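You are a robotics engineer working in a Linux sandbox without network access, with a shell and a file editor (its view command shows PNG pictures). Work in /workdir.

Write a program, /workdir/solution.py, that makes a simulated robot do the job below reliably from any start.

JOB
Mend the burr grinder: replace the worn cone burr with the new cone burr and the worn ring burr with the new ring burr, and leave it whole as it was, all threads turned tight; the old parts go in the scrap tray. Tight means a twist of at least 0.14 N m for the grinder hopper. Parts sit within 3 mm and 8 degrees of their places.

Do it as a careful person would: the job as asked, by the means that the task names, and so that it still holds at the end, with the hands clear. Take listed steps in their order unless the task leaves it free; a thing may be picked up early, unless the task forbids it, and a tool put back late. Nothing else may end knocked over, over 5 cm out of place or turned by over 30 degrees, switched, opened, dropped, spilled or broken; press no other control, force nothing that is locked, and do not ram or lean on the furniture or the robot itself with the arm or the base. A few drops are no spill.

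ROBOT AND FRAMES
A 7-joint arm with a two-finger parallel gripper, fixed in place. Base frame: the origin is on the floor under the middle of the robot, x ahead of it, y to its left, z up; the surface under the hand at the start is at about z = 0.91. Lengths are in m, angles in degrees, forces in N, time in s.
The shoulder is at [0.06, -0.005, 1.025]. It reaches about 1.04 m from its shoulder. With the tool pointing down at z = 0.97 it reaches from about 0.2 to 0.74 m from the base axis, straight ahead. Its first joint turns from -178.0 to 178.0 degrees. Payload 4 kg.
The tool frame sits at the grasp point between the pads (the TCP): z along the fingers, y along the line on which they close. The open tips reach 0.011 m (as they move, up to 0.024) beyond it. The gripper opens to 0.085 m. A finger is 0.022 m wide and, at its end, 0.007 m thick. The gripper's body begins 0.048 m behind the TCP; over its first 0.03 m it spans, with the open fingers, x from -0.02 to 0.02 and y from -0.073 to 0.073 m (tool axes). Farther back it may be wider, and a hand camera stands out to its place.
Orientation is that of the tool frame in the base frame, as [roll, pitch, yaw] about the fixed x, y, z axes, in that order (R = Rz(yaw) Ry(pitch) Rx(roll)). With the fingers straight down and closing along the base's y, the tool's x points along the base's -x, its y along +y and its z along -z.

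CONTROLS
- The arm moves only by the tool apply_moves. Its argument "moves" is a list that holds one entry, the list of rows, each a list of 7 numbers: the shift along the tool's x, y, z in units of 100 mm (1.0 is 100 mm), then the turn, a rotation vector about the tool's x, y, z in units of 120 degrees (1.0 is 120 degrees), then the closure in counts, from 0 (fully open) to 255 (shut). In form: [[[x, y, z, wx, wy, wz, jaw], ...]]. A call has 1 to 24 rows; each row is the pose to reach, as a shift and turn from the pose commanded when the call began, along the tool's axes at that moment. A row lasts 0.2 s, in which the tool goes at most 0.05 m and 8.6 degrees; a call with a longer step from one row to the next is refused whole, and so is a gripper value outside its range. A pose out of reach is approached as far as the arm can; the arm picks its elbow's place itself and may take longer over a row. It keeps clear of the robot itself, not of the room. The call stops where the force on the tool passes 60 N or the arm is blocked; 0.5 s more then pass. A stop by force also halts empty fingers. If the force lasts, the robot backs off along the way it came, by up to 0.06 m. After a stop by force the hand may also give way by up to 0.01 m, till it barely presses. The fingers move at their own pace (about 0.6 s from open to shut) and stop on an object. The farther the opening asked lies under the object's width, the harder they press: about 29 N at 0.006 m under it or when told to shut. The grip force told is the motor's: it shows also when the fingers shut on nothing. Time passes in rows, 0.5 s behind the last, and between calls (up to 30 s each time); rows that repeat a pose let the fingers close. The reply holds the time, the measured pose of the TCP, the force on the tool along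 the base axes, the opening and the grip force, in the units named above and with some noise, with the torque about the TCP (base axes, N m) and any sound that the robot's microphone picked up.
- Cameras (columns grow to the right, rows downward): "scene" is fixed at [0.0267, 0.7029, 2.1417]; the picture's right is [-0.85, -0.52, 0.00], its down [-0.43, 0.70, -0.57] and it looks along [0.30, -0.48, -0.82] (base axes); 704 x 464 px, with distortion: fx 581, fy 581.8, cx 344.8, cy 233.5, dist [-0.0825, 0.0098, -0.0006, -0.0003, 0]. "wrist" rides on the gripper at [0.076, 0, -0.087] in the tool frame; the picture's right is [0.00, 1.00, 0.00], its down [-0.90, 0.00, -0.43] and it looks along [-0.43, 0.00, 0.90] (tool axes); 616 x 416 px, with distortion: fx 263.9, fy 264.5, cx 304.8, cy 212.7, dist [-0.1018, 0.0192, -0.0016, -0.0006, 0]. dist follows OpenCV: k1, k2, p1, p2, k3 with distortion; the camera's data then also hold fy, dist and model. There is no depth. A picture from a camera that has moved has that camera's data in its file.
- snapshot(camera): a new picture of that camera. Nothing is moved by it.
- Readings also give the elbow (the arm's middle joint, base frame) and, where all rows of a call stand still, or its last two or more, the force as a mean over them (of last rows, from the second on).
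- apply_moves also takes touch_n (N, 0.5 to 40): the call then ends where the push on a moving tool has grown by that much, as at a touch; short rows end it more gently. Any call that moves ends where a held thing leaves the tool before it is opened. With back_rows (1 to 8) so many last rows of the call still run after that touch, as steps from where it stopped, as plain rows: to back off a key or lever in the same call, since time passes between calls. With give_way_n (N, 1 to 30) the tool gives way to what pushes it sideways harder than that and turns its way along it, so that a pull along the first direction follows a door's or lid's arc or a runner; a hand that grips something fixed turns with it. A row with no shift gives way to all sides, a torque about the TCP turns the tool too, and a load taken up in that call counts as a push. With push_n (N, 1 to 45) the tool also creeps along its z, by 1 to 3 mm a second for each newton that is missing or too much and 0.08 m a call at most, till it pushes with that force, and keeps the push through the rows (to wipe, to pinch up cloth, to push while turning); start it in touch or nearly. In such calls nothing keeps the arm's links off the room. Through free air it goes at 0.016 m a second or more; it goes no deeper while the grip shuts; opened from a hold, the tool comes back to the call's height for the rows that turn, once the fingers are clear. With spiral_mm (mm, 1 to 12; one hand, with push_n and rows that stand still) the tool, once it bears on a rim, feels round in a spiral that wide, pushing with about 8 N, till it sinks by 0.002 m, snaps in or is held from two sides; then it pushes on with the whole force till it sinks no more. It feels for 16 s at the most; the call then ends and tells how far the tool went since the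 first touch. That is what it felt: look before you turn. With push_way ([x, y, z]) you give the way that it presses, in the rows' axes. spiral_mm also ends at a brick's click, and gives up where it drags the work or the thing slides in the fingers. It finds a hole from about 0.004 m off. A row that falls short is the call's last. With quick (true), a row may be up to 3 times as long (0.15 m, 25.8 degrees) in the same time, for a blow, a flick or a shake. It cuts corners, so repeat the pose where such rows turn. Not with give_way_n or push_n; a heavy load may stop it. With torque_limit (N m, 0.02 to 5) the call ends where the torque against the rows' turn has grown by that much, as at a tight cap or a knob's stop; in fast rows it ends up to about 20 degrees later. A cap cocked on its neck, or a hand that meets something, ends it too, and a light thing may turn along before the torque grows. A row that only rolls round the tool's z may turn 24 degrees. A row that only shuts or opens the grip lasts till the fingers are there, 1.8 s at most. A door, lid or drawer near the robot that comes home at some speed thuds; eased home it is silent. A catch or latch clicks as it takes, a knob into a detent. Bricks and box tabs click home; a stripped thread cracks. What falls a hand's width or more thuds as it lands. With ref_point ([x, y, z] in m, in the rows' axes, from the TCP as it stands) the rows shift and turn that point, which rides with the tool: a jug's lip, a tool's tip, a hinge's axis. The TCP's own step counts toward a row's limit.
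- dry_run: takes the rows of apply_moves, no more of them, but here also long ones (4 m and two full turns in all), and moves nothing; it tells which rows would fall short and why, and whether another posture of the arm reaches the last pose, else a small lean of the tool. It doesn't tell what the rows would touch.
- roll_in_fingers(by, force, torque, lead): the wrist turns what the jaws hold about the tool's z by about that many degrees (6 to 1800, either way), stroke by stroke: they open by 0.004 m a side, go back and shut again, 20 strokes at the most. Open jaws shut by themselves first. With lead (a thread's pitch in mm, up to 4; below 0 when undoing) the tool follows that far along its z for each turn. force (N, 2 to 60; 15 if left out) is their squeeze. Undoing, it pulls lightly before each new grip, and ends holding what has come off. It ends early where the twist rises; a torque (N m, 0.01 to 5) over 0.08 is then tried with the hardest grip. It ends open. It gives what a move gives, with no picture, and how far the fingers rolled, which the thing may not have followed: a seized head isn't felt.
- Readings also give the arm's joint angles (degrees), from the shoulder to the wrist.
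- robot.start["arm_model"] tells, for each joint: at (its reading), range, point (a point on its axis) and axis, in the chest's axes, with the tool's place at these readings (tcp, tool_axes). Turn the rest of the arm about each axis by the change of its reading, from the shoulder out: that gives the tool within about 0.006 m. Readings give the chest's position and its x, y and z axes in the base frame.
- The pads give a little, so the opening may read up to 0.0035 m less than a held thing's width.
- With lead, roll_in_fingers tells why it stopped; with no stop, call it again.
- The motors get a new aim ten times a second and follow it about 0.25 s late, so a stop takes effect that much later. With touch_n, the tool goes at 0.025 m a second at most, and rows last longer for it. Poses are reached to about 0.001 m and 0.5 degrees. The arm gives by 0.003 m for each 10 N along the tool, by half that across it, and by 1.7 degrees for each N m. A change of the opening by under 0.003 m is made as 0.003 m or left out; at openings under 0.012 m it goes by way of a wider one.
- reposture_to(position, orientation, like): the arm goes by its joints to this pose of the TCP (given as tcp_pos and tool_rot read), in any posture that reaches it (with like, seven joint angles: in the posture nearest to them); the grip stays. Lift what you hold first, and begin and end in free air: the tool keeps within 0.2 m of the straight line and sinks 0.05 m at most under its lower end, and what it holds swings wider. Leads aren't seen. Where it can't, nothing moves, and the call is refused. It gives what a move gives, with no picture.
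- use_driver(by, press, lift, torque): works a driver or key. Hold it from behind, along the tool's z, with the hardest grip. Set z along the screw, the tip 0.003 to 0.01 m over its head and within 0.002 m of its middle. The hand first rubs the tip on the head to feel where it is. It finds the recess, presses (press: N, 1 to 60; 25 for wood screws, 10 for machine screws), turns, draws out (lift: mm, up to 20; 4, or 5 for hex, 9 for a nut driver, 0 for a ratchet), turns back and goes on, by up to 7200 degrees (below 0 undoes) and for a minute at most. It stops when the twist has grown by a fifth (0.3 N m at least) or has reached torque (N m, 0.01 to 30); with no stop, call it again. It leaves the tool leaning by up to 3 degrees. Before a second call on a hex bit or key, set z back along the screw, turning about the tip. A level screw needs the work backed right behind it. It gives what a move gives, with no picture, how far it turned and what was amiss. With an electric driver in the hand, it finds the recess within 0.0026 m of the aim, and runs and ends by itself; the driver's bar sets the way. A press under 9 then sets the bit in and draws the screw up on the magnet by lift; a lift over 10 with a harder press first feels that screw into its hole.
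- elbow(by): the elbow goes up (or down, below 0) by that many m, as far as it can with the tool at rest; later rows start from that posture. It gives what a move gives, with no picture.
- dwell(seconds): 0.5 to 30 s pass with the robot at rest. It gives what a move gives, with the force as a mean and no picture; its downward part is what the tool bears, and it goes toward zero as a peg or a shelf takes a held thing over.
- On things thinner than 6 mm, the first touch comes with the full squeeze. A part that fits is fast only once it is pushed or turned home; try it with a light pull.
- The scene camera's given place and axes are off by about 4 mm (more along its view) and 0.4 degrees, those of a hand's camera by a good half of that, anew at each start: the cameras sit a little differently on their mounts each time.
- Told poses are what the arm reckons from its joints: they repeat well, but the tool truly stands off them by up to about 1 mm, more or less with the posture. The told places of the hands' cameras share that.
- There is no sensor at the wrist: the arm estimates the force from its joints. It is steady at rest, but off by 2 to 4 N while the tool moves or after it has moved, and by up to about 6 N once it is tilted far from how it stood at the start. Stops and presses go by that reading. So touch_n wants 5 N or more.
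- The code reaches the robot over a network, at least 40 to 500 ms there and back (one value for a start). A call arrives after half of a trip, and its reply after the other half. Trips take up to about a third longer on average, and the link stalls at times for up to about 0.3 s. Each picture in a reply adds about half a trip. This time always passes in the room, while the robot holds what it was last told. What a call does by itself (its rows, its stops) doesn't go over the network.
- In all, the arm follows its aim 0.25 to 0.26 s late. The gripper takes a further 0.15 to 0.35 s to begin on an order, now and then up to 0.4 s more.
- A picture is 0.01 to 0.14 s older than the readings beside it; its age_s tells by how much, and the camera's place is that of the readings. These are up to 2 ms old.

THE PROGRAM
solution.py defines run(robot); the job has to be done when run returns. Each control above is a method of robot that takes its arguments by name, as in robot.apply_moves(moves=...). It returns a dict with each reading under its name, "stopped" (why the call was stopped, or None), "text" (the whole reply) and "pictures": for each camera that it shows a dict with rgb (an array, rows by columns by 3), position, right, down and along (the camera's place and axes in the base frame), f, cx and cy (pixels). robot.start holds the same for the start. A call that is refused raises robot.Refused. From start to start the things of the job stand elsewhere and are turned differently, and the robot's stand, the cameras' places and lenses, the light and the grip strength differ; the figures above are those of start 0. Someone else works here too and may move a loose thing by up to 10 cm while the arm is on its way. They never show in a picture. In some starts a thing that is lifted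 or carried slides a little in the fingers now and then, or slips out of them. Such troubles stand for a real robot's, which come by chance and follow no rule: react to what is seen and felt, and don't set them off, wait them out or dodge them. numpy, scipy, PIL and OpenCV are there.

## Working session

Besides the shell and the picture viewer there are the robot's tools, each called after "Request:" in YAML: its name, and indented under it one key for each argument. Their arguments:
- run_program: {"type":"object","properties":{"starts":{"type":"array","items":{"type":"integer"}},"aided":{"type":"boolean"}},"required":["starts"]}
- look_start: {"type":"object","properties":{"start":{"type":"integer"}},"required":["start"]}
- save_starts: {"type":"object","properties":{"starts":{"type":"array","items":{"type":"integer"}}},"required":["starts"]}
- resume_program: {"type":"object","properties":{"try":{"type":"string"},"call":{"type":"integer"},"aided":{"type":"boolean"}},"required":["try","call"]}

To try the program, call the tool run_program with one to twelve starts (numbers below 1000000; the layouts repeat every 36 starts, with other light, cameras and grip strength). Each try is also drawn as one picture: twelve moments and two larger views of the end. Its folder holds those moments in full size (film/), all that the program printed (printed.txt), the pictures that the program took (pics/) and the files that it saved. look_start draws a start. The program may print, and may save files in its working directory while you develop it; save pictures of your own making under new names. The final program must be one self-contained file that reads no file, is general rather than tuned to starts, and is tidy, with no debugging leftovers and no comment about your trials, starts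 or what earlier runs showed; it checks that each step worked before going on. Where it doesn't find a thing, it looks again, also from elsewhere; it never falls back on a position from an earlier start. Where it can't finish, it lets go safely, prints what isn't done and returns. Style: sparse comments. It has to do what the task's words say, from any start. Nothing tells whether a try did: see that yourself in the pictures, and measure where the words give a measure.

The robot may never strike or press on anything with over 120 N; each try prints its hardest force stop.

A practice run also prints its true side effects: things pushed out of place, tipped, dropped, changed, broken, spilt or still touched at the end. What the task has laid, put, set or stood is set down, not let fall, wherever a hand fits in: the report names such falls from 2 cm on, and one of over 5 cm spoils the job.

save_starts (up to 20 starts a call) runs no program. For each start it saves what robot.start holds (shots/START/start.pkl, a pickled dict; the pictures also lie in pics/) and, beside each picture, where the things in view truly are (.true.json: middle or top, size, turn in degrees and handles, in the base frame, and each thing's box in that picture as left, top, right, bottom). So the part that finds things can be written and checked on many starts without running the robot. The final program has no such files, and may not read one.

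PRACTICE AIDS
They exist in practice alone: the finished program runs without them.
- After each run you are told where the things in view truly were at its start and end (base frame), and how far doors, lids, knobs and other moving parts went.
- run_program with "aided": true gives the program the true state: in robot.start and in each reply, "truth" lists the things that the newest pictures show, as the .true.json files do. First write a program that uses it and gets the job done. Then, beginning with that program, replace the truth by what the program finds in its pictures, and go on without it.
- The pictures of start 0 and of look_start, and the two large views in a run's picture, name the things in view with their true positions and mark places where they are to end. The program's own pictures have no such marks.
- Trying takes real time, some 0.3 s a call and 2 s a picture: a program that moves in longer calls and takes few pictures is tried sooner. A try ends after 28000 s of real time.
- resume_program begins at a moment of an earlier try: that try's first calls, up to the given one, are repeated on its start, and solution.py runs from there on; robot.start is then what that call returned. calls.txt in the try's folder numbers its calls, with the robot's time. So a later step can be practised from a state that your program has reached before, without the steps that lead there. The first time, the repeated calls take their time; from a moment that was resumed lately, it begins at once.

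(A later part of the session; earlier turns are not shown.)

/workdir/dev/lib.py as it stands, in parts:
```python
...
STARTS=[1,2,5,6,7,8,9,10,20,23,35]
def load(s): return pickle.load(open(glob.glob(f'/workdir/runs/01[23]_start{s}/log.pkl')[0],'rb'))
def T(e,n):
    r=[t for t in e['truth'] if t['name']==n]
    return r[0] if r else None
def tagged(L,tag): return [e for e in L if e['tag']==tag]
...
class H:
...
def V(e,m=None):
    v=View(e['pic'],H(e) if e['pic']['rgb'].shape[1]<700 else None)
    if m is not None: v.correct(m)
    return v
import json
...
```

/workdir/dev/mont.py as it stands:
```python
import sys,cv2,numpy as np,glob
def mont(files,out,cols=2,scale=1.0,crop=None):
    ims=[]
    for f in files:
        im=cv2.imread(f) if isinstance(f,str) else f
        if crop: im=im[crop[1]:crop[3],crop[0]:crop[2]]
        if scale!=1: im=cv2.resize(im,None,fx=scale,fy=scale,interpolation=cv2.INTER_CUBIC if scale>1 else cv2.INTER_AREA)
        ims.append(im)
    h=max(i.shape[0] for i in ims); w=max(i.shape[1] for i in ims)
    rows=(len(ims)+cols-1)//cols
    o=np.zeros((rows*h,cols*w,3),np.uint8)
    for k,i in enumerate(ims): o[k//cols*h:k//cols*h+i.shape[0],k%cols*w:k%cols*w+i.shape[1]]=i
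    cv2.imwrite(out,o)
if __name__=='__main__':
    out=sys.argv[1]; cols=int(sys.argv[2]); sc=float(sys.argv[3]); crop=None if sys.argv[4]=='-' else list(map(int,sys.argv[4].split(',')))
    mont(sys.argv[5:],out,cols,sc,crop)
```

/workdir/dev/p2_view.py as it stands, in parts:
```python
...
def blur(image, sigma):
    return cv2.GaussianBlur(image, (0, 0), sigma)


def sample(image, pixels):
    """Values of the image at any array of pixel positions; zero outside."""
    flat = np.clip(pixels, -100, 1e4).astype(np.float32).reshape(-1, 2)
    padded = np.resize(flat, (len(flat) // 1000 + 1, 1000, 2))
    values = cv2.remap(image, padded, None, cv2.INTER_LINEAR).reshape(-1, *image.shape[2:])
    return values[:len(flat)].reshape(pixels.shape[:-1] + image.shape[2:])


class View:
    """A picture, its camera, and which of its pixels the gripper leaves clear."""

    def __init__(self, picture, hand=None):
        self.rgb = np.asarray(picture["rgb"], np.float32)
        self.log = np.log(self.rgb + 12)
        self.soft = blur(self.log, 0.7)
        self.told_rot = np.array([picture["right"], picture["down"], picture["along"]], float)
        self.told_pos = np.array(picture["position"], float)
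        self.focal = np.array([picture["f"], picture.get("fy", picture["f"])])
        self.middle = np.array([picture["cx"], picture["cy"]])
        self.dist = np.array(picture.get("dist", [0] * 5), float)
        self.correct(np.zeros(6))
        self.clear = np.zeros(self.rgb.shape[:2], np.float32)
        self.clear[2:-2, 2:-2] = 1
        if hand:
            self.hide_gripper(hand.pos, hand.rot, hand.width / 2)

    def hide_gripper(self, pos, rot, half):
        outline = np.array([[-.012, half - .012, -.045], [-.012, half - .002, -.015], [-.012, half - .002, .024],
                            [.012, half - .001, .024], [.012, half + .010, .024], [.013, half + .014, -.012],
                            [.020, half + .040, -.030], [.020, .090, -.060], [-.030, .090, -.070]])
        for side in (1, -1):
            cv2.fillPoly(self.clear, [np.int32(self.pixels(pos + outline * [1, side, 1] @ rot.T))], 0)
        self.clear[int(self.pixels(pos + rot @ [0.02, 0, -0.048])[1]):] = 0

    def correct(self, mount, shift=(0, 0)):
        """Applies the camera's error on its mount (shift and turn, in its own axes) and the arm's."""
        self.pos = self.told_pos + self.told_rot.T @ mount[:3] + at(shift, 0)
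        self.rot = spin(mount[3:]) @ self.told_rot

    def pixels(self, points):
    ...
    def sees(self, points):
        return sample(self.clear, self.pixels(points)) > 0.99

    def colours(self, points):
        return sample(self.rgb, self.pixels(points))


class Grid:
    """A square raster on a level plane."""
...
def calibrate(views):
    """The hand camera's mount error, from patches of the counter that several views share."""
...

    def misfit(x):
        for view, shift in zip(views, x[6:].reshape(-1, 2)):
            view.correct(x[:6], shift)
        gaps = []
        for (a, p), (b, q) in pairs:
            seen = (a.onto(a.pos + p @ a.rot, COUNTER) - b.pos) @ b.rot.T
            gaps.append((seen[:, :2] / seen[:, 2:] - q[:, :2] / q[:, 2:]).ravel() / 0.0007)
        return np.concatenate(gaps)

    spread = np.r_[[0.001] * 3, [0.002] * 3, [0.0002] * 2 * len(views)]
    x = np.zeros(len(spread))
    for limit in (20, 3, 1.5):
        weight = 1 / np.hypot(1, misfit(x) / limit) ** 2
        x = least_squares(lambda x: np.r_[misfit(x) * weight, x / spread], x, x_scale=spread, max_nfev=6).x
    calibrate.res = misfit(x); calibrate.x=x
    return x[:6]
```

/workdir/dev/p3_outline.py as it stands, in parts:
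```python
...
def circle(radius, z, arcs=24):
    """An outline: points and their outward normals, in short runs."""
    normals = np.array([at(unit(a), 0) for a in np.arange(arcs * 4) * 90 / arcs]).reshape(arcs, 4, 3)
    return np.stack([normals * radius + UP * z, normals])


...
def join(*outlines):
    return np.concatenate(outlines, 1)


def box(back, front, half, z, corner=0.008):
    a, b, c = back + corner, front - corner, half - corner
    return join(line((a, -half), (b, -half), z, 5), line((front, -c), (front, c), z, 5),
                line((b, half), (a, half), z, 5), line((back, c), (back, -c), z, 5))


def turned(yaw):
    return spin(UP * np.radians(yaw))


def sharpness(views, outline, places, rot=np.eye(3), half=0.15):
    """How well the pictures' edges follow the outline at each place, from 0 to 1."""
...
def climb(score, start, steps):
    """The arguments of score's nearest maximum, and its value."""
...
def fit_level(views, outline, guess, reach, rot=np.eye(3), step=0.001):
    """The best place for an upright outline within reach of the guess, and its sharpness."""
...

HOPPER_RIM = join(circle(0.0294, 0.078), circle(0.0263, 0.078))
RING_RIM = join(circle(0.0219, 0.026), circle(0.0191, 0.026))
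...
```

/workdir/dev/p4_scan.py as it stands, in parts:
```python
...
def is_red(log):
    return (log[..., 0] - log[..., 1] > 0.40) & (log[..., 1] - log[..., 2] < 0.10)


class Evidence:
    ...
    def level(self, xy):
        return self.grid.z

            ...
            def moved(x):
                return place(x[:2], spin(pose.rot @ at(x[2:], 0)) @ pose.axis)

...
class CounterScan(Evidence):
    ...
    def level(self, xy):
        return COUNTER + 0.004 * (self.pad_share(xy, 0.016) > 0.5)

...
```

View /workdir/v/a.png

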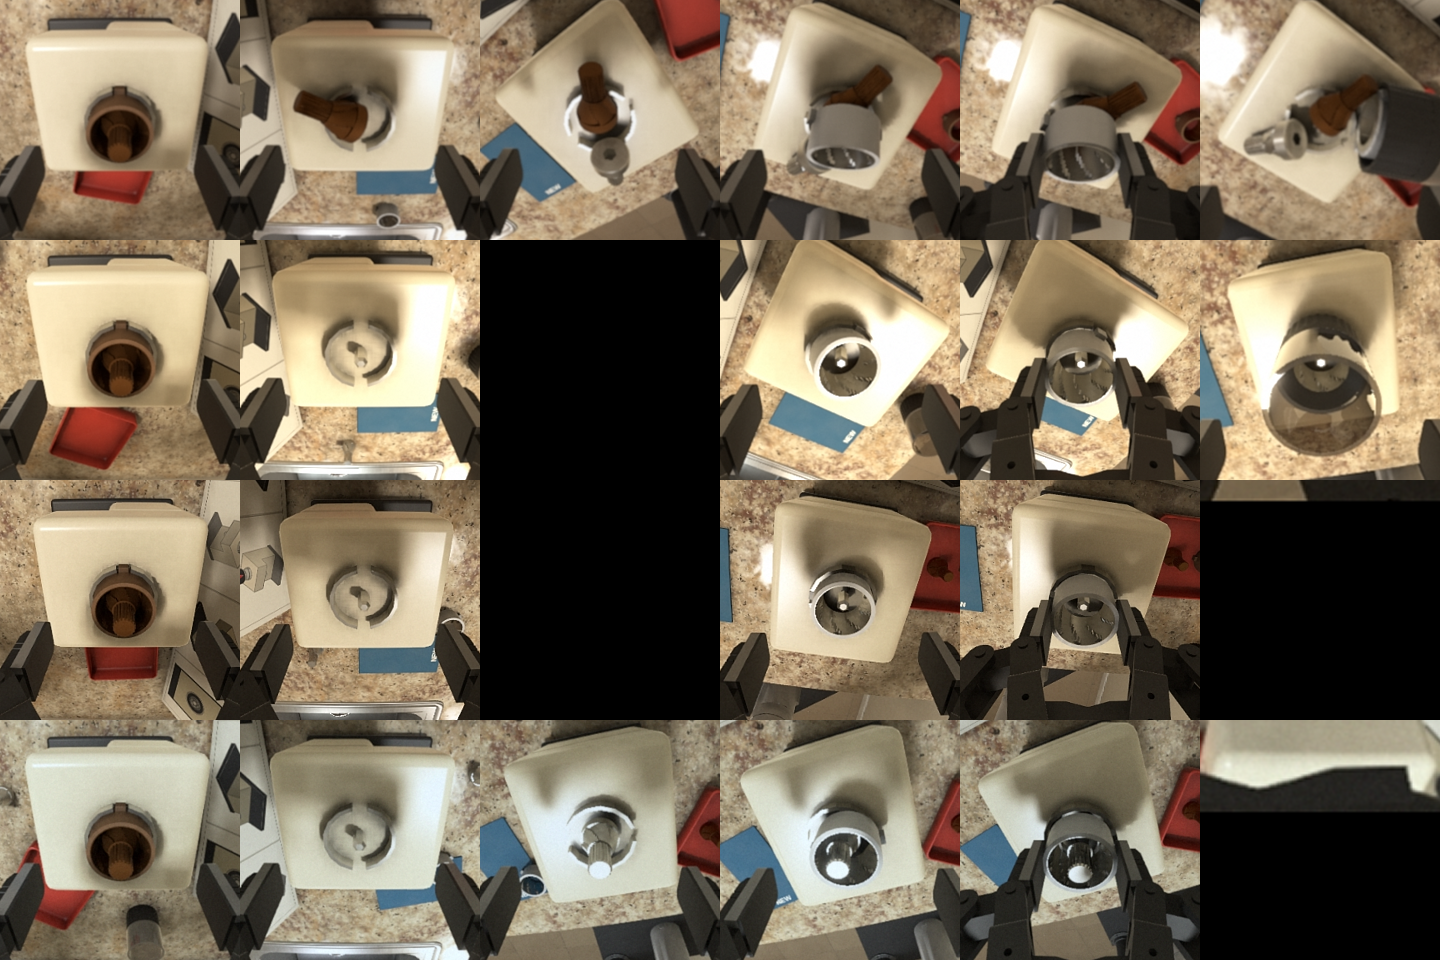

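```bash
cd /workdir && cat > dev/p0_head.py <<'E'
"""Replaces both burrs of the grinder, guided by the hand camera and by touch."""
from dataclasses import dataclass, replace
from functools import cached_property
from itertools import combinations, product

import cv2
import numpy as np
from scipy.optimize import least_squares, minimize
from scipy.spatial.transform import Rotation

UP = np.array([0.0, 0.0, 1.0])
COUNTER = 0.910
DECK = COUNTER + 0.150
TRAVEL = DECK + 0.110

SHOULDER = np.array([0.06, 0.0, 1.025])
UPPER_ARM, FOREARM, WRIST = 0.4208, 0.3143, 0.3095
FULL_OPENING = 0.0851
PAD = 0.012


class Mishap(Exception):
    """A step went wrong; it may be tried again."""


def unit(degrees):
    a = np.radians(degrees)
    return np.array([np.cos(a), np.sin(a)])


def heading(v):
    return float(np.degrees(np.arctan2(v[1], v[0])))


def wrap(angle, period=360.0):
    return (angle + period / 2) % period - period / 2


def at(xy, z):
    return np.array([xy[0], xy[1], z])


def apart(a, b):
    """Distance on the level."""
    return float(np.hypot(a[0] - b[0], a[1] - b[1]))


def spin(vector):
    return Rotation.from_rotvec(vector, degrees=True).as_matrix()


def rotvec(matrix):
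    return Rotation.from_matrix(matrix).as_rotvec(degrees=True)


def turned(yaw):
    return spin(UP * yaw)


def axes(yaw):
    """Columns: the direction yaw and the direction to its left."""
    return np.column_stack([unit(yaw), unit(yaw + 90)])
E
cat > dev/p1_hand.py <<'E'


# ---------------------------------------------------------------- the arm

FLIP = np.diag([-1.0, 1.0, -1.0])


def bearing(p):
    return heading(p[:2] - SHOULDER[:2])


def needed_lean(p, fingers):
    """The least outward swing of the fingers with which the arm reaches p."""
    swings = Rotation.from_rotvec(np.outer(np.arange(0, 60, 0.25), at(unit(bearing(p) - 90), 0)), degrees=True)
    fingers = swings.apply(fingers)
    wrist = p - WRIST * fingers - SHOULDER
    span = np.linalg.norm(wrist, axis=1)
    corner = np.arccos(np.clip((FOREARM**2 + span**2 - UPPER_ARM**2) / (2 * FOREARM * span), -1, 1))
    slope = np.arcsin(wrist[:, 2] / span) - corner
    outward = (wrist * fingers)[:, :2].sum(1) / np.hypot(wrist[:, 0], wrist[:, 1])
    bend = np.degrees(np.arccos(np.clip(outward * np.cos(slope) + fingers[:, 2] * np.sin(slope), -1, 1)))
    return swings[int(np.argmax((span < UPPER_ARM + FOREARM - 0.008) & (bend < 115)))].as_matrix()


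@dataclass(frozen=True)
class Stance:
    """A tool pose. The camera looks toward yaw; tilt turns about that direction and about its left."""
    pos: np.ndarray
    yaw: float
    tilt: tuple = (0.0, 0.0)

    @classmethod
    def facing(cls, pos, yaw, tilt=(0.0, 0.0)):
        return cls(pos, bearing(pos) + (yaw - bearing(pos)) % 360, tilt)

    @property
    def twist(self):
        """The last joint's turn: its range is about 5 to 355."""
        return self.yaw - bearing(self.pos)

    @cached_property
    def rot(self):
        rot = turned(self.yaw) @ spin(at(self.tilt, 0)) @ FLIP
        return needed_lean(self.pos, rot[:, 2]) @ rot

    def at_height(self, z):
        return replace(self, pos=at(self.pos, z))

    def raised(self, by):
        return replace(self, pos=self.pos + UP * by)

    def path_to(self, goal, count):
        """Even steps along an arc round the shoulder."""
        ends = [[bearing(s.pos), apart(s.pos, SHOULDER), s.pos[2], s.twist, *s.tilt] for s in (self, goal)]
        return [Stance(at(SHOULDER[:2] + unit(angle) * reach, z), angle + twist, tuple(tilt))
                for angle, reach, z, twist, *tilt in np.linspace(*ends, count + 1)[1:]]


def finger_length(width):
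    """How far the fingertips reach beyond the TCP."""
    return float(np.interp(width, [0.014, 0.044, 0.060, 0.072, 0.085], [0.024, 0.0225, 0.020, 0.0165, 0.011]))


def hand_spheres(width):
    """Rows of x, y, z in the tool frame and radius: the fingertips first, the wrist last."""
    half, tip = width / 2, finger_length(width)
    tips = [(x, side * (half + 0.004), z, 0.0045)
            for x, side, z in product((-0.007, 0, 0.007), (-1, 1), (tip - 0.0045, tip - 0.016))]
    links = [(0, side * y, z, radius) for side in (-1, 1) for y, z, radius in
             ((half + 0.006, tip - 0.032, 0.012), (half / 2 + 0.027, tip - 0.052, 0.017), (0.053, -0.064, 0.020),
              (0.018, -0.068, 0.020), (0.048, -0.092, 0.022))]
    camera = [(0.076, y, -0.090, 0.023) for y in (-0.026, 0, 0.026)] + [(0.050, 0, -0.125, 0.025)]
    wrist = [(0, 0, -0.105, 0.040), (0, 0, -0.145, 0.042)] + [(0, 0, z, 0.050) for z in (-0.19, -0.25, -WRIST)]
    return np.array(tips + links + camera + wrist)


class Hand:
    """Moves the tool. It keeps track of the commanded pose that rows start from, and of what it holds."""

    def __init__(self, robot):
        self.robot, self.now = robot, robot.start
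        self.jaw, self.load, self.load_width = 0, None, 0.0
        self.mount = np.zeros(6)
        self.resync()
        self.goal = self.stance

    @property
    def pos(self):
        return np.array(self.now["tcp_pos"], float)

    @property
    def rot(self):
        return Rotation.from_euler("xyz", self.now["tool_rot"], degrees=True).as_matrix()

    @property
    def width(self):
        return self.now["grip_width"]

    @property
    def stance(self):
        m = self.aim_rot @ FLIP
        yaw = heading([m[0, 0] + m[1, 1], m[1, 0] - m[0, 1]])
        by_joint = self.now["joint angles"][6] + 180 + bearing(self.pos)
        return Stance(self.aim_pos, by_joint + wrap(yaw - by_joint), tuple(rotvec(turned(-yaw) @ m)[:2]))

    def resync(self):
        self.aim_pos, self.aim_rot, self.trust = self.pos, self.rot, 0

    def send(self, poses, **options):
        rows = [[*map(float, self.aim_rot.T @ (p - self.aim_pos) * 10), *map(float, rotvec(self.aim_rot.T @ r) / 120),
                 self.jaw] for p, r in poses]
        self.now = self.robot.apply_moves(moves=[rows], **options)
        stopped = self.now["stopped"] or ""
        self.aim_pos, self.aim_rot = poses[-1]
        if stopped or "push_n" in options:
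            self.aim_pos = at(self.aim_pos, self.pos[2])
        shift, turn = self.pos - self.aim_pos, rotvec(self.rot @ self.aim_rot.T)
        if "measured one" in stopped or np.linalg.norm(shift) > 0.002 or np.linalg.norm(turn) > 1.2:
            self.resync()
        elif not options:
            # The tool lands round about the commanded pose, so a running mean recovers that.
            self.trust = min(self.trust + 1, 6)
            self.aim_pos = self.aim_pos + shift / (self.trust + 1)
            self.aim_rot = spin(turn / (self.trust + 1)) @ self.aim_rot
        if self.load and ("left the tool" in stopped or self.width < self.load_width - 0.006):
            self.load = None
            raise Mishap("a part slipped out of the fingers")
        return stopped

    def route(self, goal, step):
        start = self.stance
        count = int(max(np.linalg.norm(goal.pos - start.pos) / step, abs(goal.yaw - start.yaw) / 8)) + 1
        for _ in range(25):
            poses = [(s.pos, s.rot) for s in start.path_to(goal, count)]
            steps = zip([(self.aim_pos, self.aim_rot)] + poses, poses)
            if all(np.linalg.norm(q - p) < 0.045 and np.linalg.norm(rotvec(a.T @ b)) < 8.2 for (p, a), (q, b) in steps):
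                return poses
            count += 1 + count // 6
        raise Mishap("the arm has no smooth way there")

    def move(self, goal, step=0.035, **options):
        """Goes to the stance; tells why it stopped early, if it did."""
        self.goal = goal
        for _ in range(10):
            poses = self.route(goal, step)
            stopped = self.send(poses[:23], **options)
            if stopped or len(poses) <= 23:
                return stopped
        return "the arm does not get there"

    def go(self, goal, step=0.035):
        stopped = self.move(goal, step)
        if stopped or np.linalg.norm(self.pos - goal.pos) > 0.006:
            raise Mishap(stopped or "the arm fell short")

    def rise(self, z):
        self.go(self.goal.at_height(z), 0.025)

    def settle(self, goal):
        """Goes to the stance and trims away what is left of the sideways error."""
        self.go(goal)
        for _ in range(3):
            if apart(self.pos, goal.pos) < 0.00025:
                break
            self.aim_pos = at(self.pos, self.aim_pos[2])
            self.move(goal)

    def feel(self, goal, force=7):
        """Creeps to the stance; tells whether something was met on the way."""
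        return bool(self.move(goal, 0.005, touch_n=force))

    def can_reach(self, goal):
        way = self.stance.path_to(goal, 12)
        rows = [[*map(float, self.aim_rot.T @ (s.pos - self.aim_pos) * 10),
                 *map(float, rotvec(self.aim_rot.T @ s.rot) / 120), self.jaw] for s in way]
        try:
            return "would fall short" not in self.robot.dry_run(moves=[rows])
        except self.robot.Refused:
            return False

    def open(self, width=FULL_OPENING):
        self.load = None
        jaw = int(round(255 * (1 - min(width, FULL_OPENING) / FULL_OPENING)))
        if jaw != self.jaw:
            self.jaw = jaw
            self.send([(self.aim_pos, self.aim_rot)])

    def shut(self):
        self.open(0.0)
        return self.width

    def hold(self, pose):
        """Notes where the gripped part is in the tool frame; the fingers have centred it between them."""
        self.load = pose.moved(self.rot.T, -self.rot.T @ self.pos)
        self.load.middle[1] = 0
        self.load_width = self.width

    def press(self, force, rows, turn=0.0, wiggle=0.0, **options):
        """Pushes down, turning about the goal's place and circling round it."""
        poses = [(at(self.goal.pos[:2] + wiggle * unit(90 * k) * (k < rows), self.aim_pos[2]),
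                  turned(turn * k / rows) @ self.aim_rot) for k in range(1, rows + 1)]
        stopped = self.send(poses, push_n=force, **options)
        self.goal = replace(self.goal, yaw=self.stance.yaw).at_height(self.pos[2])
        return stopped

    def roll(self, **arguments):
        self.load = None
        self.now = self.robot.roll_in_fingers(**arguments)
        self.resync()
        self.goal = replace(self.goal, pos=self.pos, yaw=self.stance.yaw)
        self.jaw = 255 if self.now["finger_force"] > 5 else int(255 * (1 - min(self.width / FULL_OPENING, 1)))
        return self.now["stopped"] or ""

    def look(self):
        view = View(self.robot.snapshot(camera="wrist")["pictures"]["wrist"], self.mount)
        view.hide_gripper(self.pos, self.rot, self.width / 2)
        return view
E
python - <<'E'
import re
s=open('/workdir/dev/p2_view.py').read()
s=s.replace('def __init__(self, picture, hand=None):','def __init__(self, picture, mount=np.zeros(6)):')
s=s.replace('self.correct(np.zeros(6))','self.correct(mount)')
s=s.replace('''        if hand:
            self.hide_gripper(hand.pos, hand.rot, hand.width / 2)
''','''
    def hide(self, points):
        cv2.fillConvexPoly(self.clear, cv2.convexHull(np.int32(self.pixels(points)).reshape(-1, 2)), 0)
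''')
s=s.replace('[0.001] * 3, [0.002] * 3,','[0.001] * 3, [0.115] * 3,')
s=s.replace("    calibrate.res = misfit(x); calibrate.x=x\n","    misfit(x)\n")
open('/workdir/dev/p2_view.py','w').write(s)
s=open('/workdir/dev/p3_outline.py').read()
s=s.replace('''def turned(yaw):
    return spin(UP * np.radians(yaw))


''','')
open('/workdir/dev/p3_outline.py','w').write(s)
s=open('/workdir/dev/lib.py').read()
s=s.replace('''    v=View(e['pic'],H(e) if e['pic']['rgb'].shape[1]<700 else None)
    if m is not None: v.correct(m)
''','''    v=View(e['pic'],np.zeros(6) if m is None else m)
    if e['pic']['rgb'].shape[1]<700: v.hide_gripper(e['tcp'],e['rot'],e['width']/2)
''')
open('/workdir/dev/lib.py','w').write(s)
E
grep -rh "stopped in row" runs/0*/printed.txt | sed 's/.*stopped in row [0-9]*//; s/\[.*//' | sort | uniq -c | sort -rn | head -20; grep -h "changed by as much" -r runs/*/printed.txt | head -3
```

```text
     14 : the force on the tool changed by as much as was aske
     10 : the force on the tool changed by as much as was ask
      7 : the held thing left the tool; the commanded pose is now the measured one 
      3 : the force on the tool changed by as much as was asked; the commanded pose now lies on the row's line, as far along as the tool got
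      2 : it sank and bears again, or is held from two sides; the commanded pose is now the measured one 
      1 : it sank and bears again, or is held from two sides; the commanded pose is now the measured one'] 9.3
      1 : it sank and bears again, or is held from two sides; the commanded pose is now the measured one'] 5.5
touch t 100.8 p [0.3599, 0.1598, 0.9664] [179.9, 0.1, -60.1] F [-0.7, -0.2, 1.2] T [-0.01, -0.02, 0.14] w 0.0587 28.2 stop stopped in row 1: the force on the tool changed by as much as was asked; the commanded pose now lies on the row's line, as far along as the tool got
touch t 137.2 p [0.4641, -0.1202, 0.946] [180.0, 0.1, -90.2] F [-1.7, -1.3, 1.4] T [0.12, -0.18, 0.15] w 0.0439 27.9 stop stopped in row 1: the force on the tool changed by as much as was asked; the commanded pose now lies on the row's line, as far along as the tool got
touch t 167.0 p [0.4635, -0.1705, 0.9494] [-179.9, 0.0, -90.2] F [-1.5, -1.4, 0.3] T [0.02, -0.19, 0.2] w 0.0195 28.8 stop stopped in row 1: the force on the tool changed by as much as was asked; the commanded pose now lies on the row's line, as far along as the tool got
```

```bash
cd /workdir && cat > /tmp/a.py <<'E'
exec(open('dev/lib.py').read())
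ims=[]
def brown(t): return (t.mean(-1)<-0.55)&(t[...,0]-t[...,2]>0.30)&(t[...,1]-t[...,2]>-0.02)
for s,tag,k in ((6,'after cone',0),(2,'tray after',1),(9,'tray after',1),(20,'worn',1),(7,'local new ring burr',5),(20,'local grinder hopper',1),(1,'worn',2),(23,'tray after',1),(35,'tray after',1),(10,'worn',0),(8,'tray after',1),(5,'worn',3)):
    L=load(s); vs=[V(e) for e in tagged(L,'survey')[3:7]]
    e=tagged(L,tag)[k]; v=V(e)
    ref=np.median(v.log[(v.clear>0)&~is_red(v.log-np.median(v.log,(0,1)))],0)
    t=v.soft-ref
    im=np.ascontiguousarray(e['pic']['rgb'][:,:,::-1]).copy(); im[brown(t)&(v.clear>0)]=(0,255,0)
    ims.append(im[40:330,110:500])
mont(ims,'v/a.png',4,1)
E
python /tmp/a.py
```

```text
(no output)
```

View /workdir/v/a.png

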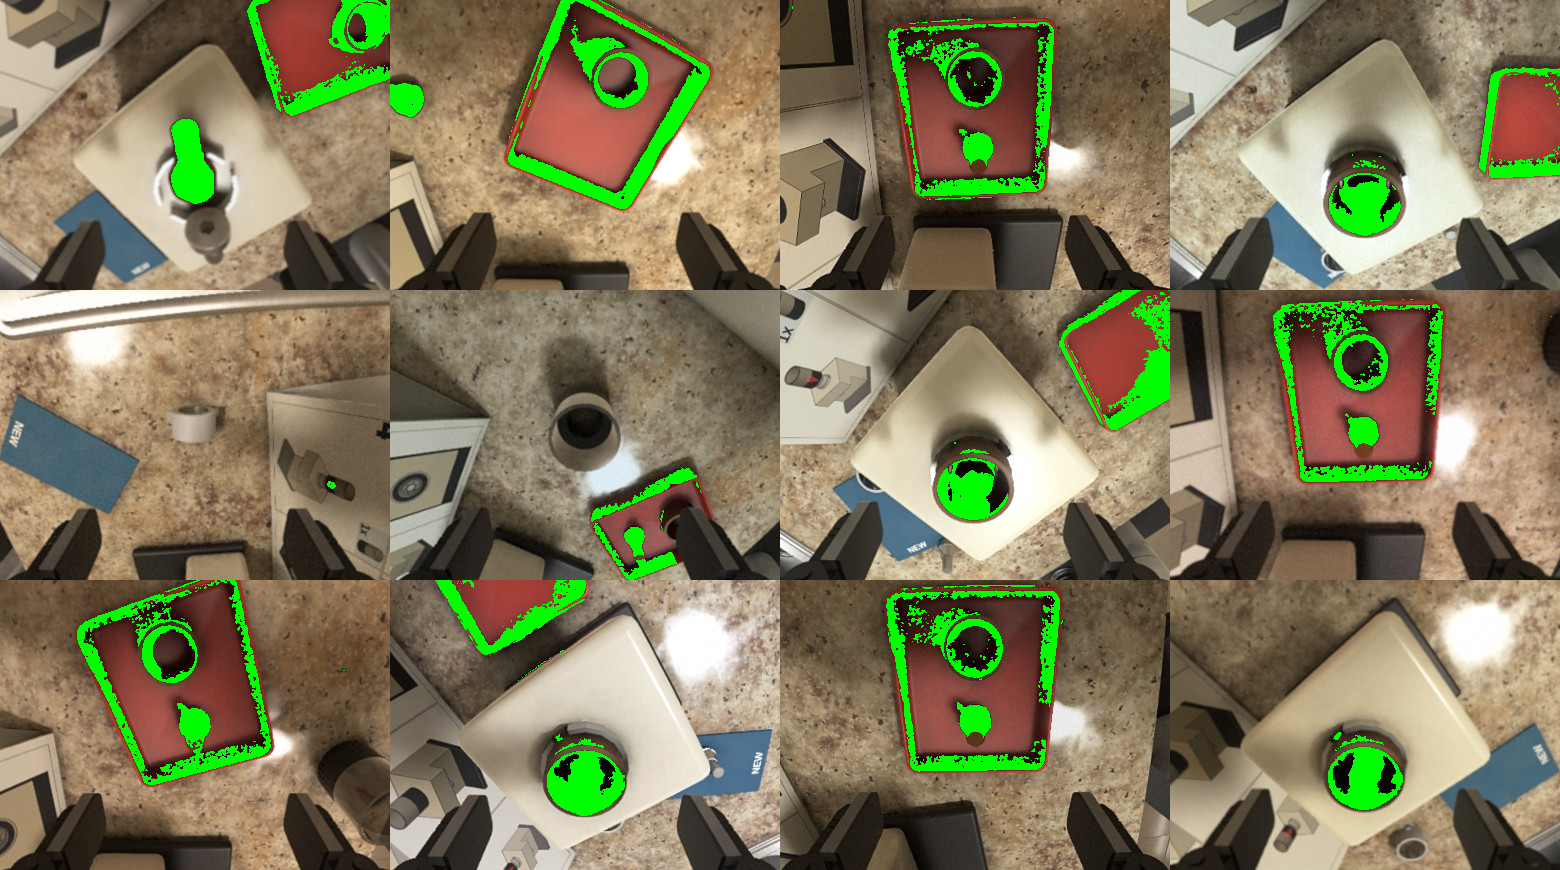

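```bash
cd /workdir && cat > /tmp/a.py <<'E'
exec(open('dev/lib.py').read())
ims=[]
for s,tag,k in ((6,'after cone',0),(6,'after ring',0),(6,'end',0),(20,'worn',1),(1,'worn',2),(20,'after cone',0),(10,'bare',0),(2,'tray after',1),(9,'tray after',1),(23,'tray after',1),(35,'tray after',1),(8,'tray after',1)):
    L=load(s); e=tagged(L,tag)[k]; v=V(e)
    if 'tray' in tag: t=T(e,'scrap tray'); c=t['centre']; yaw=t['yaw']; z=0.914; half=[0.062,0.052]
    else: c=T(L[0],'grinder hopper')['centre']; yaw=T(L[0],'burr grinder')['yaw']+90; z=DECK; half=[0.056,0.051]
    g=Grid(c,0.09,0.001,z); reg=(abs((g.xy-c[:2])@axes(yaw))<half).all(-1)
    rgb=blur(v.colours(g.points),0.8); lg=np.log(rgb+3); ok=reg&v.sees(g.points)
    bright=ok&(lg.mean(2)>=np.median(lg.mean(2)[ok]))
    t=lg-np.median(lg[bright],0); lum=t.mean(2); ch=t-lum[...,None]
    cm=lambda x:cv2.applyColorMap(np.uint8(np.clip(x,0,1)*255),cv2.COLORMAP_JET)*ok[...,None].astype(np.uint8)
    ims+=[np.uint8(rgb[:,:,::-1]),cm(-lum/2),cm(0.5+(ch[...,0]-ch[...,1])),cm(0.5+(ch[...,1]-ch[...,2]))]
mont(ims,'v/a.png',8,1)
E
python /tmp/a.py
```

```text
(no output)
```

View /workdir/v/a.png

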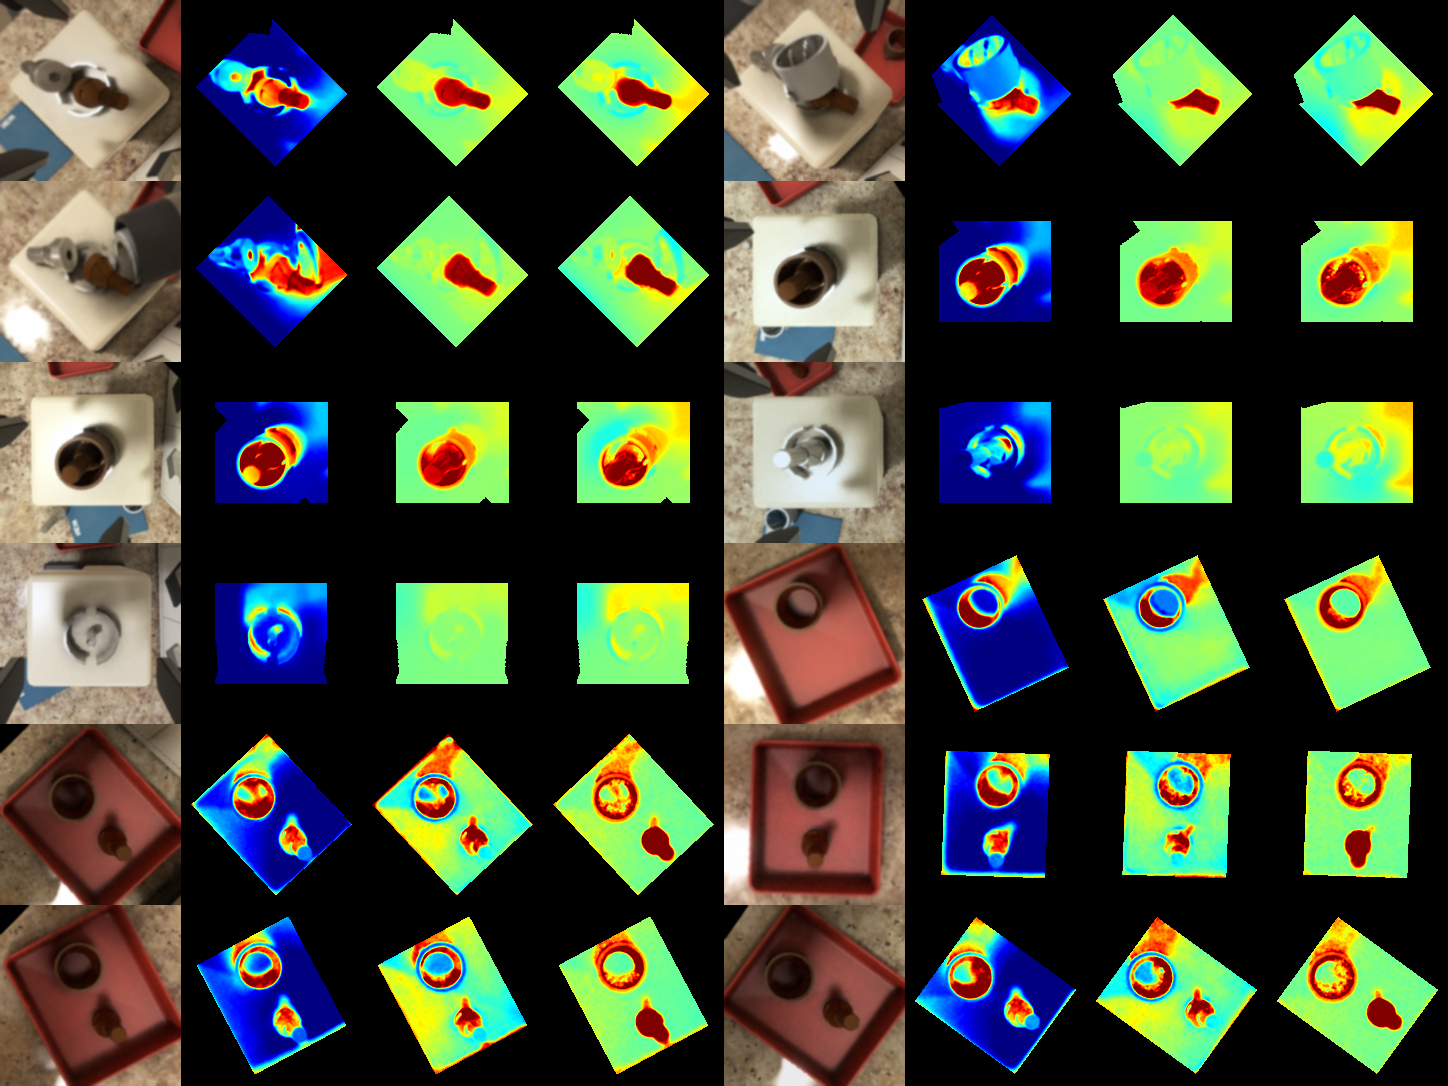

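```bash
cd /workdir && python - <<'E'
s=open('dev/p1_hand.py').read()
a=s.index('    def can_reach'); b=s.index('    def open(')
s=s[:a]+s[b:]
s=s.replace('poses[:23]','poses[:21]').replace('len(poses) <= 23','len(poses) <= 21')
s=s.replace('np.linalg.norm(turn) > 1.2:','np.linalg.norm(turn) > (0.6 if stopped else 1.2):')
open('dev/p1_hand.py','w').write(s)
s=open('dev/p3_outline.py').read()
a=s.index('HOPPER_RIM = ')
s=s[:a]+'''def fit_free(views, outline, guess, reach):
    """As fit_level, with the height left free as well."""
    place, _ = max((fit_level(views, outline, guess + UP * dz, reach, step=0.0015) for dz in (-0.004, 0, 0.004)),
                   key=lambda fit: fit[1])
    return climb(lambda p: sharpness(views, outline, p), place, np.array([0.0006, 0.0006, 0.0015]))


def peaks(values, radius, count):
    """Row and column of the highest local maxima."""
    values = values.astype(np.float32)
    rows, columns = np.nonzero(values >= cv2.dilate(values, np.ones((2 * radius + 1,) * 2)))
    order = np.argsort(-values[rows, columns])[:count]
    return list(zip(rows[order], columns[order]))


HOPPER_RIM = join(circle(0.0294, 0.078), circle(0.0263, 0.078))
RING_RIM = join(circle(0.0219, 0.026), circle(0.0191, 0.026))
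CONE_TOP = circle(0.0071, 0.044, 12)
COLLAR = join(circle(0.0255, 0.010), circle(0.0226, 0.010))
BODY = join(box(-0.0625, 0.0625, 0.058, -0.006, 0.012), box(-0.090, 0.065, 0.0615, -0.142))


# ---------------------------------------------------------------- the grinder

def hopper_contrast(view, places):
    """High where a dark hopper stands in the middle of a plain, pale deck; NaN where that is hidden."""
    toward = view.pos[:2] - places[..., :2]
    toward = toward / np.linalg.norm(toward, axis=-1, keepdims=True)

    def grey(spots):
        values = []
        for angle, radius, z in spots:
            xy = places[..., :2] + toward @ axes(angle).T * radius
            pixels = view.pixels(np.concatenate([xy, np.full_like(xy[..., :1], DECK + z)], -1))
            values.append(np.where(sample(view.clear, pixels) > 0.99, sample(view.soft, pixels).mean(-1), np.nan))
        return np.sort(values, 0)

    deck = grey(product(range(-75, 76, 25), (0.039, 0.048), [0]))
    wall = grey(product(range(-60, 61, 20), [0.022], (0.012, 0.019)))
    return deck[1] - wall[-2] - 0.5 * (deck[-2] - deck[1]) - 0.5 * (wall[-2] - wall[1])


def fit_body(views, xy, yaw, outline=BODY):
    """The grinder's axis and the direction from its front to its back, from a guess of both."""
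    best, sharp = climb(lambda p: sharpness(views, outline, at(p, DECK), turned(p[2])), [*xy, yaw],
                        np.array([0.002, 0.002, 3]))
    return best[:2], best[2], sharp


def sight_grinder(views):
    """Places where the whole grinder may stand, the likeliest first: merit, axis and yaw."""
    grid = Grid(SHOULDER + [0.3, 0, 0], 0.66, 0.004, DECK)
    near = np.linalg.norm(grid.xy - SHOULDER[:2], axis=-1) < 0.72
    seen = np.array([hopper_contrast(view, grid.points[near]) for view in views])
    scores = np.full(near.shape, -1.0)
    scores[near] = np.nansum(seen, 0) / np.maximum(np.isfinite(seen).sum(0), min(len(views), 1.5))
    outline, found = join(BODY, circle(0.0294, 0.078, 12), circle(0.0294, 0, 8)), []
    for cell in peaks(scores, 6, 4):
        yaw = max(range(0, 360, 4), key=lambda a: sharpness(views, BODY, grid.points[cell], turned(a)))
        xy, yaw, sharp = fit_body(views, grid.xy[cell], yaw, outline)
        found.append((sharp + 0.25 * scores[cell], xy, yaw))
    return sorted(found, key=lambda guess: -guess[0])
'''
open('dev/p3_outline.py','w').write(s)
E
cat > /tmp/a.py <<'E'
exec(open('dev/lib.py').read())
for s in STARTS:
    L=load(s); c=np.array(T(L[0],'grinder hopper')['centre'][:2]); gy=T(L[0],'burr grinder')['yaw']+90
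    o=''
    for tag,sl in (('first',slice(0,4)),('survey',slice(3,7)),('hopper',slice(0,4)),('scene',slice(0,1))):
        es=tagged(L,tag)[sl]; vs=[V(e) for e in es]
        if len(vs)>1: calibrate(vs)
        t0=time.time(); f=sight_grinder(vs)
        o+=' | d%.2f '%apart(es[0]['tcp'],c)+'%.2f(%3.0f,%3.0f) %.2f(%3.0f)'%(f[0][0],1000*apart(f[0][1],c),wrap(f[0][2]-gy),f[1][0],1000*apart(f[1][1],c))
    print(s,o)
E
time python /tmp/a.py
```

```text
1  | d0.05 0.00(579,  0) 0.00(611) | d0.22 0.34(427,-92) 0.31( 70) | d0.00 0.31(181,-52) 0.25(262) | d0.05 0.68( 13,-153) 0.65(338)
2  | d0.19 0.46( 13,-92) 0.00(594) | d0.21 0.65(  2,  1) 0.06(457) | d0.00 0.37(249,-92) 0.31(191) | d0.19 0.92(  3,  0) 0.55(200)
5  | d0.23 0.35(259,-113) 0.06(611) | d0.22 0.37(430,-97) 0.15(160) | d0.00 0.03(574,-147) 0.03(580) | d0.23 0.93(  5,  1) 0.49(171)
6  | d0.30 0.50(  9, -0) 0.31(150) | d0.22 0.00(570,-45) 0.00(583) | d0.00 0.08(429,-82) 0.07(447) | d0.30 0.93( 10,  1) 0.54(212)
7  | d0.20 0.64(  4, -2) 0.08(300) | d0.21 0.52(  8, -0) 0.06(221) | d0.00 0.32(243, 79) 0.30(140) | d0.20 0.73(  6, 16) 0.62(257)
8  | d0.25 0.05(699,-101) 0.05(704) | d0.22 0.34(431,-78) 0.26(302) | d0.00 0.02(459,107) 0.01(489) | d0.25 0.64( 12,  0) 0.55(575)
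9  | d0.41 0.35(179,161) 0.34(557) | d0.22 0.06(624,131) 0.06(627) | d0.00 0.32(241, 98) 0.30(132) | d0.41 0.94(  9, -0) 0.63(192)
10  | d0.06 0.02(720,-124) 0.02(717) | d0.22 0.20( 55, -0) 0.14( 65) | d0.00 0.39(245,-91) 0.02(521) | d0.06 0.69(  2,-24) 0.44(297)
20  | d0.11 0.34( 33,-104) 0.30(224) | d0.22 0.36(432,-180) 0.14( 66) | d0.00 0.38(251,-91) 0.29(108) | d0.11 0.70( 13, 14) 0.63(403)
23  | d0.08 0.24(269,-102) 0.22(279) | d0.21 0.38(425,-94) 0.16(546) | d0.00 0.33(245,-170) 0.33(204) | d0.08 0.78( 16,  3) 0.57(302)
35  | d0.30 0.37(119,163) 0.08(592) | d0.21 0.44(222,-93) 0.29(434) | d0.00 0.00(569, 45) 0.00(572) | d0.30 0.90(  5,  5) 0.54(243)
real	0m55.869s
user	1m27.260s
sys	0m0.460s
```

```bash
cd /workdir && python - <<'E'
s=open('dev/p3_outline.py').read()
a=s.index('# ---------------------------------------------------------------- the grinder')
s=s[:a]+'''# ---------------------------------------------------------------- the grinder

def hopper_contrast(view, places):
    """For a distant view: high where a dark hopper stands in the middle of a plain, pale deck."""
    toward = view.pos[:2] - places[..., :2]
    toward = toward / np.linalg.norm(toward, axis=-1, keepdims=True)

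    def grey(spots):
        values = []
        for angle, radius, z in spots:
            xy = places[..., :2] + toward @ axes(angle).T * radius
            pixels = view.pixels(np.concatenate([xy, np.full_like(xy[..., :1], DECK + z)], -1))
            values.append(np.where(sample(view.clear, pixels) > 0.99, sample(view.soft, pixels).mean(-1), np.nan))
        return np.sort(values, 0)

    deck = grey(product(range(-75, 76, 25), (0.039, 0.048), [0]))
    wall = grey(product(range(-60, 61, 20), [0.022], (0.012, 0.019)))
    contrast = deck[1] - wall[-2] - 0.5 * (deck[-2] - deck[1]) - 0.5 * (wall[-2] - wall[1])
    return np.nan_to_num(contrast, nan=-1)


def body_yaw(views, xy):
    """The direction from the grinder's front to its back."""
    def score(yaw):
        return sharpness(views, BODY, at(xy, DECK), turned(np.ravel(yaw)[0]))
    return climb(score, [max(range(0, 360, 3), key=score)], 1.0)[0][0]


def guess_grinder(view):
    """From a distant view: pairs of merit and rough place of the hopper's axis."""
    grid = Grid(SHOULDER + [0.3, 0, 0], 0.66, 0.004, DECK)
    near = (np.linalg.norm(grid.xy - SHOULDER[:2], axis=-1) < 0.64) & view.sees(grid.points)
    scores = np.full(near.shape, -1.0)
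    scores[near] = hopper_contrast(view, grid.points[near])
    outline, guesses = join(BODY, circle(0.0294, 0.078, 12), circle(0.0294, 0, 8)), []
    for cell in peaks(scores, 6, 4):
        best, sharp = climb(lambda p: sharpness([view], outline, at(p, DECK), turned(p[2])),
                            [*grid.xy[cell], body_yaw([view], grid.xy[cell])], np.array([0.002, 0.002, 3]))
        guesses.append((sharp + 0.25 * scores[cell], best[:2]))
    return guesses


def spot_hopper(views):
    """From a round of close views: the foot of the hopper on the grinder, and the sharpness of its rim."""
    grid = Grid(np.mean([v.pos for v in views], 0), 0.25, 0.002, DECK + 0.078)
    seen = np.array([v.sees(grid.points) for v in views])
    grey = np.array([sample(v.soft, v.pixels(grid.points)).mean(-1) for v in views])
    palest = np.float32(np.where(seen.any(0), (grey * seen).max(0), np.median(grey[seen])))
    darkness = blur(palest, 0.035 / grid.step) - blur(palest, 0.012 / grid.step)
    return max((fit_free(views, HOPPER_RIM, at(grid.xy[cell], DECK), 0.018) for cell in peaks(darkness, 15, 3)),
               key=lambda fit: fit[1])
'''
open('dev/p3_outline.py','w').write(s)
E
cat > /tmp/a.py <<'E'
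exec(open('dev/lib.py').read())
for s in STARTS:
    L=load(s); c=np.array(T(L[0],'grinder hopper')['centre'][:2]); gy=T(L[0],'burr grinder')['yaw']+90
    o=''
    for tag,sl in (('first',slice(0,4)),('survey',slice(3,7)),('hopper',slice(0,4))):
        es=tagged(L,tag)[sl]; vs=[V(e) for e in es]
        calibrate(vs)
        t0=time.time(); f=spot_hopper(vs)
        o+=' | d%.2f '%apart(es[0]['tcp'],c)+'%.2f(%5.1f, z%4.1f)'%(f[1],1000*apart(f[0],c),1000*(f[0][2]-DECK))
    print(s,o,'%.1fs yaw %.1f'%(time.time()-t0,wrap(body_yaw(vs,f[0])-gy)))
E
time python /tmp/a.py
```

```text
1  | d0.05 0.73(  0.6, z 0.2) | d0.22 0.36(336.9, z 3.3) | d0.00 0.74(  0.4, z 0.3) 0.9s yaw -0.1
2  | d0.19 0.42( 52.4, z-4.1) | d0.21 0.33(323.6, z-4.3) | d0.00 0.74(  0.3, z 0.1) 0.9s yaw 0.3
5  | d0.23 0.38(191.0, z-5.9) | d0.22 0.34(340.2, z 0.0) | d0.00 0.71(  0.2, z-0.6) 1.0s yaw 0.1
6  | d0.30 0.32(284.7, z-6.4) | d0.22 0.31(348.7, z-4.1) | d0.00 0.69(  0.5, z 0.5) 0.9s yaw 0.3
7  | d0.20 0.40( 68.4, z 3.9) | d0.21 0.34(321.5, z-4.0) | d0.00 0.74(  0.4, z 1.4) 0.9s yaw 0.0
8  | d0.25 0.37(331.6, z-4.0) | d0.22 0.34(340.3, z-4.1) | d0.00 0.76(  0.7, z 1.7) 0.9s yaw 0.7
9  | d0.41 0.38(267.1, z-4.1) | d0.22 0.35(177.6, z-5.4) | d0.00 0.65(  0.4, z-3.7) 1.0s yaw -2.9
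10  | d0.06 0.70(  0.8, z 2.5) | d0.22 0.35(347.2, z-4.0) | d0.00 0.72(  0.3, z 2.3) 0.9s yaw 1.0
20  | d0.11 0.70(  1.6, z 2.0) | d0.22 0.42(168.8, z-0.4) | d0.00 0.73(  0.4, z 2.2) 0.9s yaw -1.1
23  | d0.08 0.67(  0.9, z-0.9) | d0.21 0.34(344.8, z-4.2) | d0.00 0.70(  0.4, z-1.1) 0.9s yaw -0.3
35  | d0.30 0.36(428.0, z-4.0) | d0.21 0.31(281.2, z 0.3) | d0.00 0.73(  0.3, z 0.4) 0.8s yaw 0.2
real	0m46.659s
user	0m51.076s
sys	0m0.339s
```

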